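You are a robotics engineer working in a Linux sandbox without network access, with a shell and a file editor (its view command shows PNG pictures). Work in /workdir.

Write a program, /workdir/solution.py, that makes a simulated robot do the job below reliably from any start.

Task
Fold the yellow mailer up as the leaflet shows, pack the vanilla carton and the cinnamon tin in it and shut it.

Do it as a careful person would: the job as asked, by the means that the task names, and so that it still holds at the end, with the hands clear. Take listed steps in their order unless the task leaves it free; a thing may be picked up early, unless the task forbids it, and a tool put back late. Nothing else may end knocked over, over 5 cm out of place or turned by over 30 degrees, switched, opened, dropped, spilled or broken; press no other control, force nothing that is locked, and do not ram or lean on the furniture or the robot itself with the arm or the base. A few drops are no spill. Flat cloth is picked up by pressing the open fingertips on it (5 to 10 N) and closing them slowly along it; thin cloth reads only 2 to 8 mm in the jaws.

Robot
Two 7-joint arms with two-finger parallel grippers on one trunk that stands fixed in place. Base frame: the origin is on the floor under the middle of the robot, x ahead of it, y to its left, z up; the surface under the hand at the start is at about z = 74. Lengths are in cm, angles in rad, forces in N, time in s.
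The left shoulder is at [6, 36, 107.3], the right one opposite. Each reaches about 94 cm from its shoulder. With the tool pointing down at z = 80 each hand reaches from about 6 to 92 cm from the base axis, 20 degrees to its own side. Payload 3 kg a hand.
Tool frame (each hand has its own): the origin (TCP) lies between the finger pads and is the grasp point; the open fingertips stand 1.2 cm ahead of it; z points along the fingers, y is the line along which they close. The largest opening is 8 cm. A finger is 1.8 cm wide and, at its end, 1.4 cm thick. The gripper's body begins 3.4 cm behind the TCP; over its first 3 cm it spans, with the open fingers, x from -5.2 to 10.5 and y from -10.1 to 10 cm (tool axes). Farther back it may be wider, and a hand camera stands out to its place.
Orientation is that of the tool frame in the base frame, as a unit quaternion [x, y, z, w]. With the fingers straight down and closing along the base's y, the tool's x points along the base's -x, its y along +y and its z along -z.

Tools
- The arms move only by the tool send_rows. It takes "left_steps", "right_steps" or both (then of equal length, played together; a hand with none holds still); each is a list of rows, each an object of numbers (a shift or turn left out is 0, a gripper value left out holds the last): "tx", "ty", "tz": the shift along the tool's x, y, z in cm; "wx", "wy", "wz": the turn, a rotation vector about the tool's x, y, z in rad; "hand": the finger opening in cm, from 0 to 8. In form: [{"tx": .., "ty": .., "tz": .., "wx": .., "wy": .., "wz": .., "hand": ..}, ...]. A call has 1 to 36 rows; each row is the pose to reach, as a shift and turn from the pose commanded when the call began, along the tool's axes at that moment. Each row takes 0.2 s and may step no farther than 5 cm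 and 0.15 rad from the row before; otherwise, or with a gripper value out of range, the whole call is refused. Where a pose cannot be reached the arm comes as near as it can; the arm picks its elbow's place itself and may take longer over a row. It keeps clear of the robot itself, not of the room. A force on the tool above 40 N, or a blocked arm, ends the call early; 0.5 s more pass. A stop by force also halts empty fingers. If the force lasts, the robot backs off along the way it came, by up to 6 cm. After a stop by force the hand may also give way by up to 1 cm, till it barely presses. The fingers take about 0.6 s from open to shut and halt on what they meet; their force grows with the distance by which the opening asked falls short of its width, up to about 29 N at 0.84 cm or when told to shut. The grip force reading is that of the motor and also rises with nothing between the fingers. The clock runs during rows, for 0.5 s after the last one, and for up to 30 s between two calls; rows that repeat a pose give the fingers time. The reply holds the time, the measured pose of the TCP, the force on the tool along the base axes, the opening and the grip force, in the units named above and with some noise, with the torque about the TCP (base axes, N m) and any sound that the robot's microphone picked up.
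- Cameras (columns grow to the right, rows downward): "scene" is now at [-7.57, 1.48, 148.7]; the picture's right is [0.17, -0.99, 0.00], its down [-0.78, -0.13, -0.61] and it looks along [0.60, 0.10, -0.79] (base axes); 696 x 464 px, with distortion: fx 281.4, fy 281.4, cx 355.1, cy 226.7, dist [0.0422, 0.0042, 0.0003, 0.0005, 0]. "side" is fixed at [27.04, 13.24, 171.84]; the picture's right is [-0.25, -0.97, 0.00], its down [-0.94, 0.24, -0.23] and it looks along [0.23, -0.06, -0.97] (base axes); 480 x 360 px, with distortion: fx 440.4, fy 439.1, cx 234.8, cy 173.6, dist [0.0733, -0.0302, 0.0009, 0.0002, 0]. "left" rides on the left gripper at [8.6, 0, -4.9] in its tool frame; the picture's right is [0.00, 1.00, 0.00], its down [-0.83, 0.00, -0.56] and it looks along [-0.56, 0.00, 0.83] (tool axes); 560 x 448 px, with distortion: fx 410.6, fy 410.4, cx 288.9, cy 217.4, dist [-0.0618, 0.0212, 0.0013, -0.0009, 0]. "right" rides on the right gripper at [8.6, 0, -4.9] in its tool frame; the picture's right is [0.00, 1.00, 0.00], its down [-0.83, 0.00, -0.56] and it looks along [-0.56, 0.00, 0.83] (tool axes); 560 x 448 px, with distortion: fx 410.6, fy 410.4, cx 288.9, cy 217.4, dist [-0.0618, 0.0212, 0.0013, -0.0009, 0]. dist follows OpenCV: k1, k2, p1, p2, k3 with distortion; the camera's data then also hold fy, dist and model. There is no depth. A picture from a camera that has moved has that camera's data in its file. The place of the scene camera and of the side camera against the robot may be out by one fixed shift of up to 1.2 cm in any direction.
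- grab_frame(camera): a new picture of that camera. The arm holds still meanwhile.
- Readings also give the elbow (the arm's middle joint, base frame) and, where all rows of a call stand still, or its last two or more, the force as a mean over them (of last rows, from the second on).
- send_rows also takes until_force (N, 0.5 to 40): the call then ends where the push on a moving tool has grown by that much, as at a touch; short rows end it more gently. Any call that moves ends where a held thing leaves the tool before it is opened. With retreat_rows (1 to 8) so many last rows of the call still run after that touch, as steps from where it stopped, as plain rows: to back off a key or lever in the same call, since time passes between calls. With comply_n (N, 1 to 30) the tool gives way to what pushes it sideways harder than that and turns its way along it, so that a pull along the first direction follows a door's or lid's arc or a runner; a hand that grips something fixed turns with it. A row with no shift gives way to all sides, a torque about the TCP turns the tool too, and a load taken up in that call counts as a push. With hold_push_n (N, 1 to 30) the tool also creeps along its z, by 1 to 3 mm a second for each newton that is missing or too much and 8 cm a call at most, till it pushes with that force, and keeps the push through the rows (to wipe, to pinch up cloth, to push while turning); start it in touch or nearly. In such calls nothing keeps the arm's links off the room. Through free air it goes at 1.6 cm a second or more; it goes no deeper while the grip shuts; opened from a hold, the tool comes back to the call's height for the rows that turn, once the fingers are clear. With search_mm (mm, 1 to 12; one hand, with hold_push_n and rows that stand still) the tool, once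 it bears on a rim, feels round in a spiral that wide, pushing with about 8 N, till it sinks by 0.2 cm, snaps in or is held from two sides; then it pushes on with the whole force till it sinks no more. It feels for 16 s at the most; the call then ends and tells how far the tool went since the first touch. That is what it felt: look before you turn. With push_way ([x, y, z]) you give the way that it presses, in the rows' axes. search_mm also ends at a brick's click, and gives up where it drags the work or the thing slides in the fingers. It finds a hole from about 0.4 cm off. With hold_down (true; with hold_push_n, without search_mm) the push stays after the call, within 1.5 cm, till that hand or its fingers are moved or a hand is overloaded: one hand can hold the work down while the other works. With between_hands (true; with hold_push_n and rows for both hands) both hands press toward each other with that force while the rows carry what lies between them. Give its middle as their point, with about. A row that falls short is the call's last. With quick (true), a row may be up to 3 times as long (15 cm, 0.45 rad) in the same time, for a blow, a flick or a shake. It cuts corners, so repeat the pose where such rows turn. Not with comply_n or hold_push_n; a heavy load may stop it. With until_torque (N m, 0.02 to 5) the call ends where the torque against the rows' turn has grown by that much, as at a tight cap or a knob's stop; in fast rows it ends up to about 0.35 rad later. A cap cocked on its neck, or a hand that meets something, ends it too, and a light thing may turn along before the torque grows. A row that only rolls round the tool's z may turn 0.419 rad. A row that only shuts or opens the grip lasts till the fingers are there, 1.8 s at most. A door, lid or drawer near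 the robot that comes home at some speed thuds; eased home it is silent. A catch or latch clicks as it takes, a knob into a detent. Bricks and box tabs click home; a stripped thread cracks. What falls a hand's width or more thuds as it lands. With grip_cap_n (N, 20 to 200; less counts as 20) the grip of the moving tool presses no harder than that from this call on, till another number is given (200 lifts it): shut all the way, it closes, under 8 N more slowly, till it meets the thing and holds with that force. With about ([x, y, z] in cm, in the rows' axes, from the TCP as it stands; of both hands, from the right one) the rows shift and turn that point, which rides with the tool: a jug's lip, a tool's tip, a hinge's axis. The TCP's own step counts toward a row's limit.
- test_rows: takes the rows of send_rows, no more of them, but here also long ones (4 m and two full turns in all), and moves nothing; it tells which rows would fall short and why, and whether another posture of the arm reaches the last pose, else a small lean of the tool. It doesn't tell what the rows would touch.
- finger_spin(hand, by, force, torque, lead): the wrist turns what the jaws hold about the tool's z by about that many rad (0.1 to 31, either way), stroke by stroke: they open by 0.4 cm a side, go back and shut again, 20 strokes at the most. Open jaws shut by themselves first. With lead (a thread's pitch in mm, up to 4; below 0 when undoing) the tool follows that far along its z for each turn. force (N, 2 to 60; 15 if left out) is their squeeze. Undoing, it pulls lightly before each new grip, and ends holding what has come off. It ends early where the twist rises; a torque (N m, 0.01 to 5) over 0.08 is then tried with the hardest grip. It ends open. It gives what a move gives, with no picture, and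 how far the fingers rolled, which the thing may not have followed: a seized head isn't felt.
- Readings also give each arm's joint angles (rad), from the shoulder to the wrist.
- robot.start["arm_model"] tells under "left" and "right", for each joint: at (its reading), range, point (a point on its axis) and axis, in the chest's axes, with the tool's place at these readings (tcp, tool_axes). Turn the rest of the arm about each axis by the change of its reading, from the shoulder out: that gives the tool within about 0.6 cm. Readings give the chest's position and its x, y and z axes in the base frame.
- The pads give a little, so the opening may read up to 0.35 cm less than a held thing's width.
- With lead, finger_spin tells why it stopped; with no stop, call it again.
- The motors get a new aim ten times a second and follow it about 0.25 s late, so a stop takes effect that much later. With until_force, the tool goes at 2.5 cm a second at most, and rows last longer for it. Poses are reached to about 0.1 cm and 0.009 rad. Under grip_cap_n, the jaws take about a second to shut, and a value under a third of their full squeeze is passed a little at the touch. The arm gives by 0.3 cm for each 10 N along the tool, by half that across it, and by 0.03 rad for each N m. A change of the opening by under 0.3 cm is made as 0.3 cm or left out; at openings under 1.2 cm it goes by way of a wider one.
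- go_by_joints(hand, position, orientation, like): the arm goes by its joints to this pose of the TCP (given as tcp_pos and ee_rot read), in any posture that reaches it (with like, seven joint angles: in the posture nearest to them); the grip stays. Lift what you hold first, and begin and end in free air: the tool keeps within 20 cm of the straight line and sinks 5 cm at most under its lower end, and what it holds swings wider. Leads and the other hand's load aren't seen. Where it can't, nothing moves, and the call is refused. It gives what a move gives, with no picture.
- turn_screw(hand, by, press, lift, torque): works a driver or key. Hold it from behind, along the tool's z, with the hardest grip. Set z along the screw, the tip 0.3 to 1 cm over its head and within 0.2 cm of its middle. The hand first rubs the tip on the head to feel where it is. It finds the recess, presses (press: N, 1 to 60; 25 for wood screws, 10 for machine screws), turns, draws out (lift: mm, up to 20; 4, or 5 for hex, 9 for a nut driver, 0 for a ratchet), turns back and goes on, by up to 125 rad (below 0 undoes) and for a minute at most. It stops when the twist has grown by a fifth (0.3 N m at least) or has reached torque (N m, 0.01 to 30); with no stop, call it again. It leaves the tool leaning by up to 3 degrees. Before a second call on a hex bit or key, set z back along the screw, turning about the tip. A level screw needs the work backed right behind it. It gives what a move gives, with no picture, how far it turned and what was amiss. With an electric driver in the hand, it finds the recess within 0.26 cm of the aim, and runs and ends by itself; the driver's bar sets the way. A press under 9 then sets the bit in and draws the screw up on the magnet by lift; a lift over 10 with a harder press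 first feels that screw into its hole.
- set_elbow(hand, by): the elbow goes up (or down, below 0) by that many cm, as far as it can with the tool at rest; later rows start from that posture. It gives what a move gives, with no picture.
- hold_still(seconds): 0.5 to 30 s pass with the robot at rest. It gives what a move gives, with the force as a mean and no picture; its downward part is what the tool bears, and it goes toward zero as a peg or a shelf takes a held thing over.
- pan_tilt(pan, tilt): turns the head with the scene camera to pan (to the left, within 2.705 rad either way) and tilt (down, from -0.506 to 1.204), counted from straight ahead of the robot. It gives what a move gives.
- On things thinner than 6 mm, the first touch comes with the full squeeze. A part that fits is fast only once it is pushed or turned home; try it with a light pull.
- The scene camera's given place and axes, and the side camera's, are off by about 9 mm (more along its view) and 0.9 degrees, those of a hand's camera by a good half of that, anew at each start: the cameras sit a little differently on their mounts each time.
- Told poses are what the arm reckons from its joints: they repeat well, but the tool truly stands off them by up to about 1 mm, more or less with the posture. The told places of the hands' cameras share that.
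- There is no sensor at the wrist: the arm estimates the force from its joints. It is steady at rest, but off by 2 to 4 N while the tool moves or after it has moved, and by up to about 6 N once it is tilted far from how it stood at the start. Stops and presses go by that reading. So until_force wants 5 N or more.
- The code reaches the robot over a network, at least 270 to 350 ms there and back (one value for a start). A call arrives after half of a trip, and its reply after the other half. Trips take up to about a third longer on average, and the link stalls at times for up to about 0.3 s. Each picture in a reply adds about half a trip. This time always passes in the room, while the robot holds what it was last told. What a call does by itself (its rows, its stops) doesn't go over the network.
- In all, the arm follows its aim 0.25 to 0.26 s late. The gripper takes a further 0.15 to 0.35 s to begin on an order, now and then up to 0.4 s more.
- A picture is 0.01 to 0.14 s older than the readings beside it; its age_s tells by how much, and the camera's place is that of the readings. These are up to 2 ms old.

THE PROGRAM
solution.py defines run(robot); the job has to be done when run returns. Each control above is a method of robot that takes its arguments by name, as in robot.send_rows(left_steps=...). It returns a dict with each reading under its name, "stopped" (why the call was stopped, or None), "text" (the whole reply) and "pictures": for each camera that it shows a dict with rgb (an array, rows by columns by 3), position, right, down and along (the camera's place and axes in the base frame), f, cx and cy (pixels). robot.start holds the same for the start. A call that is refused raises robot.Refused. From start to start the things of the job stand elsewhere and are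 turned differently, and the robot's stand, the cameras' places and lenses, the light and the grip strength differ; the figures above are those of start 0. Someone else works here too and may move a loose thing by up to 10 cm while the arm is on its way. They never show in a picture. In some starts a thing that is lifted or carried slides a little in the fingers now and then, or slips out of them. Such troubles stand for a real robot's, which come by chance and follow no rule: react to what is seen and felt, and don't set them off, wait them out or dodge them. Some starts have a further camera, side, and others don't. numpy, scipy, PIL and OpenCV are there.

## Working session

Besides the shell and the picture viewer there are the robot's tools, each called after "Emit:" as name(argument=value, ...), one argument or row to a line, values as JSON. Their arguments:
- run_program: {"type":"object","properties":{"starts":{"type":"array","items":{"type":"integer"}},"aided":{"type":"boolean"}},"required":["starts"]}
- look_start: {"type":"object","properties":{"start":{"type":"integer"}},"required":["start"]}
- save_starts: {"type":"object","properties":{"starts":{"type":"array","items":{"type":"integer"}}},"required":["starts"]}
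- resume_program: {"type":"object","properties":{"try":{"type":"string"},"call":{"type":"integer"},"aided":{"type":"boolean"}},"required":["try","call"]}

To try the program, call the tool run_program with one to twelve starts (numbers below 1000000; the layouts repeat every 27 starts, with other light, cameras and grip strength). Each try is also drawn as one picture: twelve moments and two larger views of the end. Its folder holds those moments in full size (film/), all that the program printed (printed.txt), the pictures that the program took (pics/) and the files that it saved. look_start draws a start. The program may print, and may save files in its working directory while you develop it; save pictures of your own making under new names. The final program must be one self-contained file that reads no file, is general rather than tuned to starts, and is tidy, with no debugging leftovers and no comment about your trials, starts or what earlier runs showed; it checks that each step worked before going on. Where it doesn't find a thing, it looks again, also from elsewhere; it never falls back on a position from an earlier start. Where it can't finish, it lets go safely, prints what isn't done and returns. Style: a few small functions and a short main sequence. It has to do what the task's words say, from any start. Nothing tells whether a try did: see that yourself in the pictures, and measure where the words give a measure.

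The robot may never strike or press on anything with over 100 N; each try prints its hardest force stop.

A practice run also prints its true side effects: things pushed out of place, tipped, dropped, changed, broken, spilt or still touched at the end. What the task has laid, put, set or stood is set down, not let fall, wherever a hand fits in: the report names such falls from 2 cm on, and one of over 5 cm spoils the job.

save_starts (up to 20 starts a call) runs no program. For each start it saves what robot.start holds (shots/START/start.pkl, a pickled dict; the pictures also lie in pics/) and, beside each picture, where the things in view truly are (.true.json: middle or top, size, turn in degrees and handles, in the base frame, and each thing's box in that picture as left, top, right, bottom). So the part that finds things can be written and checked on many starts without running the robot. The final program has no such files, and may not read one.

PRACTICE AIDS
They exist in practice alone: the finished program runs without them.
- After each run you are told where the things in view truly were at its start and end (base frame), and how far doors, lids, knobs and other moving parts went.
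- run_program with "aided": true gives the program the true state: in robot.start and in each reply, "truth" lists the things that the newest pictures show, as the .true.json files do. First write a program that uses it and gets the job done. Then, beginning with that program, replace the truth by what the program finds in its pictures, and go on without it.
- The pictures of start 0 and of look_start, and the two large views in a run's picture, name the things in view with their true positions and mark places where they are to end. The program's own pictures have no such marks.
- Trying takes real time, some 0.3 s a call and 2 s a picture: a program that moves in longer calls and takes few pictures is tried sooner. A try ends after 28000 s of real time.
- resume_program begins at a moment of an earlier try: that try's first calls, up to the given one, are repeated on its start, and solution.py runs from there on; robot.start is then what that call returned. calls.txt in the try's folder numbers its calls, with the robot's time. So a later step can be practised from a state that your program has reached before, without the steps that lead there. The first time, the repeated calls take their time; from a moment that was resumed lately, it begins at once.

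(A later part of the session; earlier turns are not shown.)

```bash
cd /workdir; ls; cat dev/base.py
```

```text
dev
ls_truth.py
pics
runs
shots
solution.py
start0
v
import cv2
import numpy as np
from scipy.spatial.transform import Rotation as Rot

LEFT, RIGHT = -1, 1
NAME = {LEFT: "left", RIGHT: "right"}
TIP = 1.2
POSTURE = {}


def sin(degrees):
    return np.sin(np.radians(degrees))


def cos(degrees):
    return np.cos(np.radians(degrees))


def unit(v):
    return np.asarray(v, float) / np.linalg.norm(v)


def turn(axis, degrees):
    return Rot.from_rotvec(unit(axis) * np.radians(degrees)).as_matrix()


def sweep(a, b, step=5.0):
    """Evenly spaced values after a, up to and including b."""
    return np.linspace(a, b, int(np.ceil(abs(b - a) / step)) + 1)[1:]


class Frame:
    """A place and a set of axes in the base frame."""

    def __init__(self, origin, axes):
        self.origin, self.axes = np.asarray(origin, float), axes

    @classmethod
    def flat(cls, x, y, z, yaw):
        return cls((x, y, z), turn((0, 0, 1), yaw))

    @property
    def yaw(self):
        return np.degrees(np.arctan2(self.axes[1, 0], self.axes[0, 0]))

    def out(self, points):
        return np.asarray(points, float) @ self.axes.T + self.origin

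    def into(self, points):
        return (np.asarray(points, float) - self.origin) @ self.axes

    def shifted(self, shift):
        return Frame(self.out(shift), self.axes)

    def turned(self, point, axis, degrees):
        spin = turn(axis, degrees)
        return Frame(self.out(point - spin @ point), self.axes @ spin)

    def pose(self, side, tip, along=(0, 0, -1), camera=(1, 0, 0), grip=None):
        """Tool pose from the fingertips' place, the fingers' way and the camera's side, mirrored for LEFT."""
        mirror = np.array([side, 1, 1])
        z = unit(mirror * along)
        x = unit(mirror * camera - z * (z @ (mirror * camera)))
        return self.out(mirror * tip - TIP * z), self.axes @ np.stack([x, np.cross(z, x), z], 1), grip


def rest_pose(side, camera=(0, -1, 0)):
    return Frame.flat(0, 0, 0, -90).pose(side, (42, 56, 99), camera=camera)


class Arms:
    """Moves the hands through lists of poses and keeps track of what they were last told."""

    def __init__(self, robot):
        self.robot, self.reply = robot, robot.start
        self.aim = {side: self.pose(side) for side in NAME}

    def read(self, side, what):
        return np.array(self.reply[f"{NAME[side]}_{what}"], float)

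    def pose(self, side):
        return self.read(side, "tcp_pos"), Rot.from_quat(self.read(side, "ee_rot")).as_matrix()

    def _dense(self, side, poses, step):
        (p0, r0), rows = self.aim[side], []
        for p, r, grip in poses:
            spin = Rot.from_matrix(r0.T @ r).as_rotvec()
            n = int(max(1, np.ceil(max(np.linalg.norm(p - p0) / step, np.linalg.norm(spin) / 0.14) - 1e-6)))
            rows += [(p0 + (p - p0) * i / n, r0 @ Rot.from_rotvec(spin * i / n).as_matrix(), grip)
                     for i in range(1, n + 1)]
            p0, r0 = p, r
        return rows

    def _row(self, side, p, r, grip):
        p0, r0 = self.aim[side]
        values = [*(r0.T @ (p - p0)), *Rot.from_matrix(r0.T @ r).as_rotvec()]
        row = dict(zip(("tx", "ty", "tz", "wx", "wy", "wz"), map(float, values)))
        return row if grip is None else dict(row, hand=float(grip))

    def move(self, ways, step=3.0, **options):
        """Plays the poses of one or both hands; returns why it was stopped, or None."""
        ways = {side: self._dense(side, poses, step) for side, poses in ways.items()}
        count = max(map(len, ways.values()))
        ways = {side: rows + rows[-1:] * (count - len(rows)) for side, rows in ways.items()}
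        for first in range(0, count, 36):
            part = {side: rows[first:first + 36] for side, rows in ways.items()}
            steps = {NAME[side] + "_steps": [self._row(side, *row) for row in rows] for side, rows in part.items()}
            self.reply = self.robot.send_rows(**steps, **options)
            trouble = self.reply["stopped"] or ("out of reach" if "out of reach" in self.reply["text"] else None)
            for side, rows in part.items():
                self.aim[side] = self.pose(side) if trouble else rows[-1][:2]
            if trouble:
                print('  !', self.reply['t'], [l[:250] for l in self.reply['text'].split('\n') if 'stopped' in l or 'reach' in l])  # DEV
                return trouble
        return None

    def grip(self, side, opening, **options):
        self.move({side: [(*self.aim[side], opening)] * 3}, **options)
        return float(self.read(side, "gripper_width"))

    def rest(self, *sides):
        """Takes the hands aside and gives each arm its usual posture, with the elbow a little outward."""
        self.move({side: [rest_pose(side)] for side in sides}, step=4.5)
        for side in sides:
            p, r, _ = rest_pose(side)
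            self.reply = self.robot.go_by_joints(hand=NAME[side], position=p.tolist(), like=POSTURE[side],
                                                 orientation=Rot.from_matrix(r).as_quat().tolist())
            self.aim[side] = self.pose(side)
```

```bash
cd /workdir; cat dev/fold.py; cat dev/dbg.py; cat dev/mk.sh; cat dev/k1.py; cat dev/loc.py; cat dev/sw.py; cat dev/kin.py
```

```text
HALF_DEPTH, HALF_WIDTH, HEIGHT, MID = 5.4, 8.83, 5.9, 0.14
EAR_X, WING_X, LID_LENGTH = 8.49, 7.69, 10.46
HOLD_X, HOLD_R, HOLD_LEAN = 5.2, 3.3, 20.0


def wall_pose(box, side, angle=90.0, floor=0.0, r=HOLD_R, grip=None, x=HOLD_X, lean=HOLD_LEAN):
    """Pinch of the front wall, standing at `angle` to the table while the floor is raised about its back crease."""
    out = np.array([0, -cos(angle), sin(angle)])
    crease = np.array([x, HALF_DEPTH - 2 * HALF_DEPTH * cos(floor), MID + 2 * HALF_DEPTH * sin(floor)])
    return box.pose(side, crease + r * out, -cos(lean) * out - (sin(lean), 0, 0), (1, 0, 0), grip)


def pin_pose(box, z, grip=8):
    return box.pose(RIGHT, (7.7, 25.0, z), camera=(0, 1, 0), grip=grip)


def take_front_wall(arms, box):
    pitch = 60

    def lower_finger(y, z, opening=7):
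        p, r, _ = wall_pose(box, LEFT, pitch, r=0)
        return p + box.axes @ (0, y + HALF_DEPTH + opening / 2 * sin(pitch), z - MID + opening / 2 * cos(pitch)), r, opening
    arms.move({LEFT: [lower_finger(-12.5, 14)], RIGHT: [rest_pose(RIGHT, (1, 0, 0)), pin_pose(box, 14)]})
    arms.move({LEFT: [lower_finger(-12.5, -1.0)], RIGHT: [pin_pose(box, 0.8)]})
    arms.move({RIGHT: [pin_pose(box, -0.1)]}, step=0.12); DBG('pinned')
    arms.move({LEFT: [lower_finger(-10.6, -1.0)] + [lower_finger(-10.4 + 1.5 * k, -1.0 + 4.2 * k, 7 - 5.5 * k) for k in sweep(0, 1, 0.08)]}); DBG('near')
    arms.move({LEFT: [wall_pose(box, LEFT, pitch, r=3.8)]})
    arms.grip(LEFT, 0); DBG('shut')
    arms.move({LEFT: [wall_pose(box, LEFT, a, r=3.8) for a in [*sweep(pitch, 110), *sweep(110, pitch)]]}); DBG('up')
    arms.grip(LEFT, 2.5); DBG('open')
    arms.move({LEFT: [wall_pose(box, LEFT, pitch)]})
    arms.grip(LEFT, 0); DBG('regrip')
    arms.move({LEFT: [wall_pose(box, LEFT, a) for a in sweep(pitch, 90)]}); DBG('up')


def roll_back_wall(arms, box, place, most=152):
    def way(floors):
        return [wall_pose(box, LEFT, np.interp(f, (0, 60, 110, 150), (90, 100, 112, 128)), f) for f in floors]
    arms.move({LEFT: way(sweep(0, 100))}); DBG('100')
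    arms.move({LEFT: way(sweep(100, most))}); DBG('most')
    arms.move({LEFT: way(sweep(most, 90))}); DBG('90')
    arms.move({RIGHT: [pin_pose(box, 6), box.pose(RIGHT, (33, 22, 20), camera=(1, 1, 0)), rest_pose(RIGHT, (1, -1, 0))]})
    arms.rest(RIGHT)
    arms.move({LEFT: [wall_pose(box.shifted((0, 0, 2)), LEFT, 100, 90), wall_pose(place.shifted((0, 0, 3)), LEFT, 45, 55)]}); DBG('air')
    arms.move({LEFT: [wall_pose(place, LEFT, np.interp(f, (0, 45), (80, 45)), f) for f in sweep(50, 0)] +
                     [wall_pose(place, LEFT, a) for a in sweep(80, 90)]}); DBG('down')


def fold_ear(arms, box, side, back):
    """Sweeps an ear round its crease with a finger from the side, until it lies almost flat on its wall."""
    pitch, way = 19, -1 if back else 1
    opening = 0 if back else 6

    def finger(u, v, z=3.7):
        middle = v + 1.4 if back else v - opening / 2
        return box.pose(side, (EAR_X + u, way * (middle - HALF_DEPTH), z), (-cos(pitch), 0, -sin(pitch)), (0, 0, 1), opening)
    behind, end = (-5.6, -0.6) if back else (-3.0, 1.1)
    arms.move({side: [finger(9, behind, 9), finger(7, behind), finger(3.2, behind)]}); DBG('ear0')
    arms.move({side: [finger(3.0, -2), finger(1.5, 1.3 if back else 2)]}, step=1); DBG('ear1')
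    arms.move({side: [finger(-3.0, 1.3 if back else 2), finger(-3.2, end)]}, step=1); DBG('ear2')
    arms.move({side: [finger(-3.0, 1.5), finger(2, 1.5), finger(7, 1.5)]}, step=1); DBG('ear3')


def side_pose(box, side, y=-8.0, z=14.0, grip=6):
    return box.pose(side, (24, y, z), (-cos(25), 0, -sin(25)), (0, 0, 1), grip)


def hand_over(arms, box, side):
    """The hand of this side takes the front wall, and the other lets go."""
    arms.move({side: [wall_pose(box.shifted((10 * side, -3, 8)), side, r=9, grip=3),
                      wall_pose(box, side, r=9), wall_pose(box, side)]})
    arms.grip(side, 0); DBG('both')
    arms.grip(-side, 3)
    arms.move({-side: [wall_pose(box, -side, r=9), wall_pose(box.shifted((-10 * side, -3, 8)), -side, r=9)]})
    arms.rest(-side); DBG('handed')


def tip_outer_wall(arms, box, side, most=70):
    """Rolls the box onto this side's outer wall and back, which leaves that wall raised."""
    crease = np.array([side * HALF_WIDTH, 0, MID])
    way = lambda angles: [wall_pose(box.turned(crease, (0, side, 0), a), -side) for a in angles]
    arms.move({-side: way(sweep(0, most))}); DBG('tipped')
    arms.move({-side: way(sweep(most, 0))}); DBG('back')


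def roll_inner_wall(arms, box, side):
    """One finger keeps the outer wall upright while the other rolls the inner wall over and down to its slots."""
    def clamp(x, z, tilt, opening, y=-0.6):
        middle = (x - opening / 2 * cos(tilt), y, z + opening / 2 * sin(tilt))
        return box.pose(side, middle, (-sin(tilt), 0, -cos(tilt)), (0, -1, 0), opening)

    def lift(angle, r, tilt, opening):
        x, z = HALF_WIDTH + r * cos(angle), r * sin(angle)
        return clamp(x + opening * cos(tilt), z - opening * sin(tilt), tilt, opening)
    arms.move({side: [clamp(28, 14, 45, 0), clamp(25, 5, 45, 0), clamp(19.3, 3.6, 45, 0)]}); DBG('under')
    arms.move({side: [lift(a, 10.3, 50, np.interp(a, (30, 60), (0, 6))) for a in sweep(25, 85)]}); DBG('raised')
    arms.move({side: [clamp(9.2, 5.0, 52, 6)]}, step=1); DBG('45')
    arms.move({side: [clamp(9.1, 4.8, t, np.interp(t, (20, 52), (4.5, 6))) for t in sweep(52, 20)]}); DBG('90')
    arms.move({side: [clamp(9.1, 3.0, 0, 4.3)]}, step=1); DBG('135')
    arms.move({side: [clamp(9.1, np.interp(w, (2, 4.3), (1.9, 3)), 0, w) for w in sweep(4.3, 1.5, 0.4)]}); DBG('170')
    arms.move({side: [clamp(8.49, 1.9, 0, 0)] * 4}); DBG('shut')
    arms.grip(side, 3)
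    arms.move({side: [clamp(10, 9, 0, 3), clamp(20, 16, 0, 3)]})
    arms.rest(side); DBG('out')


def fold_ears(arms, box, side):
    arms.move({side: [side_pose(box, side)]})
    fold_ear(arms, box, side, False)
    fold_ear(arms, box, side, True)
    arms.move({side: [side_pose(box, side, 0)]})
    arms.rest(side)
import pickle
ARMS=None; QUIET=(); LAST={}
def DBG(tag,cam='side'):
    if tag in QUIET: return
    r=ARMS.robot.grab_frame(camera=cam); T=r['truth']; T=T if isinstance(T,list) else T['things']; q=ARMS.reply
    m=[t for t in T if t['name']=='yellow mailer']; a={''.join(w[0] for w in t['name'].split()[2:]):round(t['now']) for t in T if 'now' in t and 'mailer' in t['name']}
    ch=' '.join(f'{k}={v}' for k,v in sorted(a.items()) if abs(v-LAST.get(k,0))>1); LAST.update({k:v for k,v in a.items() if abs(v-LAST.get(k,0))>1})
    f=lambda h:'%s %s'%(np.round(q[h+'_contact_force']).astype(int).tolist(),q[h+'_gripper_width'])
    print(tag,*([m[0]['centre'],m[0]['yaw'],m[0]['tilt']] if m else []),ch,'L',f('left'),'R',f('right'),*[l[:120] for l in q['text'].split('\n') if 'click' in l or 'sound' in l or 'thud' in l or 'crack' in l])
def SHOT(name,cam):
    r=ARMS.robot.grab_frame(camera=cam); p=r['pictures'][cam]; p['truth']=r.get('truth'); pickle.dump(p,open(name+'.pkl','wb'))
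cd /workdir; cat dev/base.py dev/fold.py dev/dbg.py - > solution.py
exec(open('/workdir/dev/loc.py').read())
import sw
fam={s:sw.family(NAME[s],*rest_pose(s)[:2]) for s in NAME}
for k in (15,30,45):
    print(k,[fam[s][k][2].round(2).tolist() for s in NAME])
def DBG(t): pass
for k in (15,30,45):
  POSTURE.update({s:fam[s][k][2].tolist() for s in NAME})
  for edge,y0,y1 in ((28.5,0,5),(43.5,0,2),(38.5,-10,-10),(43.5,-10,-10)):
    begin(); S.physics=False; box=Frame.flat(edge+6.4,y0,74,-90); pl=Frame.flat(53,y1,74,-90); out=[]
    def rep(): out.append(' '.join(f'{h[0]}{v[0]}/{v[1]}' if 'U' not in h else 'X' for h,v in sorted(S.margin.items()))); S.margin={}
    arms.rest(LEFT,RIGHT); S.margin={}
    take_front_wall(arms,box); rep(); roll_back_wall(arms,box,pl); rep(); fold_ears(arms,pl,RIGHT); hand_over(arms,pl,RIGHT); rep(); fold_ears(arms,pl,LEFT); tip_outer_wall(arms,pl,LEFT); roll_inner_wall(arms,pl,LEFT); rep()
    hand_over(arms,pl,LEFT); tip_outer_wall(arms,pl,RIGHT); roll_inner_wall(arms,pl,RIGHT); rep()
    print(k,edge,y0,' | '.join(out))
import sys; sys.path.insert(0,'/workdir/dev')
from sim import *
for f in ('base','fold'): exec(open(f'/workdir/dev/{f}.py').read())
S=None; arms=None; SNAP=True
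def DBG(tag):
    T=S.truth(); m=T[0]; r=S.reply()
    print(tag,m['centre'],m['yaw'],m['tilt'],{''.join(w[0] for w in t['name'].split()[2:]):round(t['now']) for t in T if abs(t.get('now',0))>2},'L',r['left_contact_force'],r['left_gripper_width'],'R',r['right_contact_force'],r['right_gripper_width'],*S.locked); S.report()
    if SNAP: S.snap(tag)
def begin(load=None,**kw):
    global S,arms
    S=Sim(**kw)
    if load: S.load(f'/workdir/dev/{load}.st')
    arms=Arms(S)
    for s in NAME: arms.aim[s]=S.aim(NAME[s])
    return S,arms
import sys; sys.path.insert(0,'/workdir/dev'); import kin
for f in ('base','fold'): exec(open(f'/workdir/dev/{f}.py').read())
np.set_printoptions(precision=2,suppress=True,linewidth=200)
def family(h,p,R):
    """postures by swivel (deg; + = elbow outward)"""
    sg=1 if h=='left' else -1; out={}
    rng=kin.MODEL[h]['range']; lo,hi=np.array(rng).T; kin.MODEL[h]['range']=[[-9,9]]*7
    best=None
    for b in (0,-2,1.3):
        q,e,_=kin.ik(h,p,R,np.array([0.1,0.3,0.1,2.1,0,0.9,b]))
        q[6]=(q[6]+3.93)%(2*np.pi)-3.93
        m=np.min(np.minimum(q-lo,hi-q))
        if e<1e-3 and (best is None or m>best[0]): best=(m,q)
    if best:
      for d in (1,-1):
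        q=best[1].copy(); n0=None
        for k in range(70):
            t,Q,pts,ax=kin.fk(h,q); J=np.vstack([np.cross(ax,t-pts).T/30,ax.T]); n=np.linalg.svd(J)[2][-1]
            n=n*d*np.sign(n[2]) if n0 is None else n*np.sign(n@n0); n0=n
            w=unit(pts[5]-pts[0]); up=unit(np.array([0,0,1])-w*w[2]); el=pts[3]-pts[0]
            sw=np.degrees(np.arctan2(sg*el@np.cross(up,w),el@up)); m=np.minimum(q-lo,hi-q); k=int(round(sw/15))*15
            if abs(sw-k)<5 and m.min()>out.get(k,(-9,))[0]: out[k]=(m.min(),m.argmin()+1,q.copy())
            q,e,_=kin.ik(h,p,R,q+n*0.09)
    kin.MODEL[h]['range']=rng
    return out
def show(tag,side,pose):
    f=family(NAME[side],*pose[:2]); print(f'{tag:26s}',' '.join(('%5.2f/%d'%f[k][:2] if k in f else '   -   ') for k in range(-45,91,15)))
if __name__=='__main__':
    print(' '*26,' '.join('%7d'%k for k in range(-45,91,15)))
    for edge in (28.5,43.5):
      for y in (-14,4):
        box=Frame.flat(edge+6.4,y,74,-90)
        for lean,x in ((0,5),(20,5)): show(f'pinch e{edge} y{y} lean{lean}',LEFT,wall_pose(box,LEFT,60,lean=lean,x=x))
        show('   roll',LEFT,wall_pose(box,LEFT,128,150)); show('   pin',RIGHT,pin_pose(box,0))
    for y in (-14,4):
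        pl=Frame.flat(53,y,74,-90)
        for s in (LEFT,RIGHT):
            show(f'y{y} {s} hold',s,wall_pose(pl,s)); show('   tip',s,wall_pose(pl.turned(np.array([-s*8.8,0,0]),(0,-s,0),60),s))
            show('   ear',s,pl.pose(s,(6,-6,3.7),(-cos(19),0,-sin(19)),(0,0,1))); show('   clamp50',s,pl.pose(s,(12,0,7),(-sin(50),0,-cos(50)),(0,-1,0)))
        show('   air',LEFT,wall_pose(pl.shifted((0,0,3)),LEFT,45,55))
import numpy as np, pickle
from scipy.spatial.transform import Rotation as Rot
MODEL=pickle.load(open('/workdir/shots/0/start.pkl','rb'))['arm_model']; CH=np.array([0,0,107.3])
def rod(a,t):
    K=np.array([[0,-a[2],a[1]],[a[2],0,-a[0]],[-a[1],a[0],0]]); return np.eye(3)+np.sin(t)*K+(1-np.cos(t))*K@K
def fk(h,q):
    m=MODEL[h]; R=np.eye(3); t=CH.copy(); pts=[]; ax=[]
    for i in range(7):
        a=np.array(m['axis'][i]); a=a/np.linalg.norm(a); p=np.array(m['point'][i])
        pts.append(R@p+t); ax.append(R@a)
        Q=rod(a,q[i]-m['at'][i]); t=t+R@(p-Q@p); R=R@Q
    return R@np.array(m['tcp'])+t, R@np.array(m['tool_axes']).T, np.array(pts), np.array(ax)
HOME=np.array([0.1,0.1,0.1,2.1,0,0.9,0.3])
def ik(h,p,R,q=None,pull=0.0,it=200):
    q=np.array(HOME if q is None else q,float); lo,hi=np.array(MODEL[h]['range']).T
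    for k in range(it):
        t,Q,pts,ax=fk(h,q); e=np.r_[(p-t)/30,Rot.from_matrix(R@Q.T).as_rotvec()]
        J=np.vstack([np.cross(ax,t-pts).T/30,ax.T]); Ji=J.T@np.linalg.inv(J@J.T+1e-3*np.eye(6))
        dq=Ji@e
        if pull and k<it-30:
            mid=(lo+hi)/2; g=-((q-mid)/(hi-lo)*2)**3; dq+=(np.eye(7)-Ji@J)@g*pull
        elif np.linalg.norm(e)<1e-4: break
        q=np.clip(q+dq*min(1,0.3/np.abs(dq).max()),lo,hi)
    return q,np.linalg.norm(e),np.min(np.minimum(q-lo,hi-q))
```

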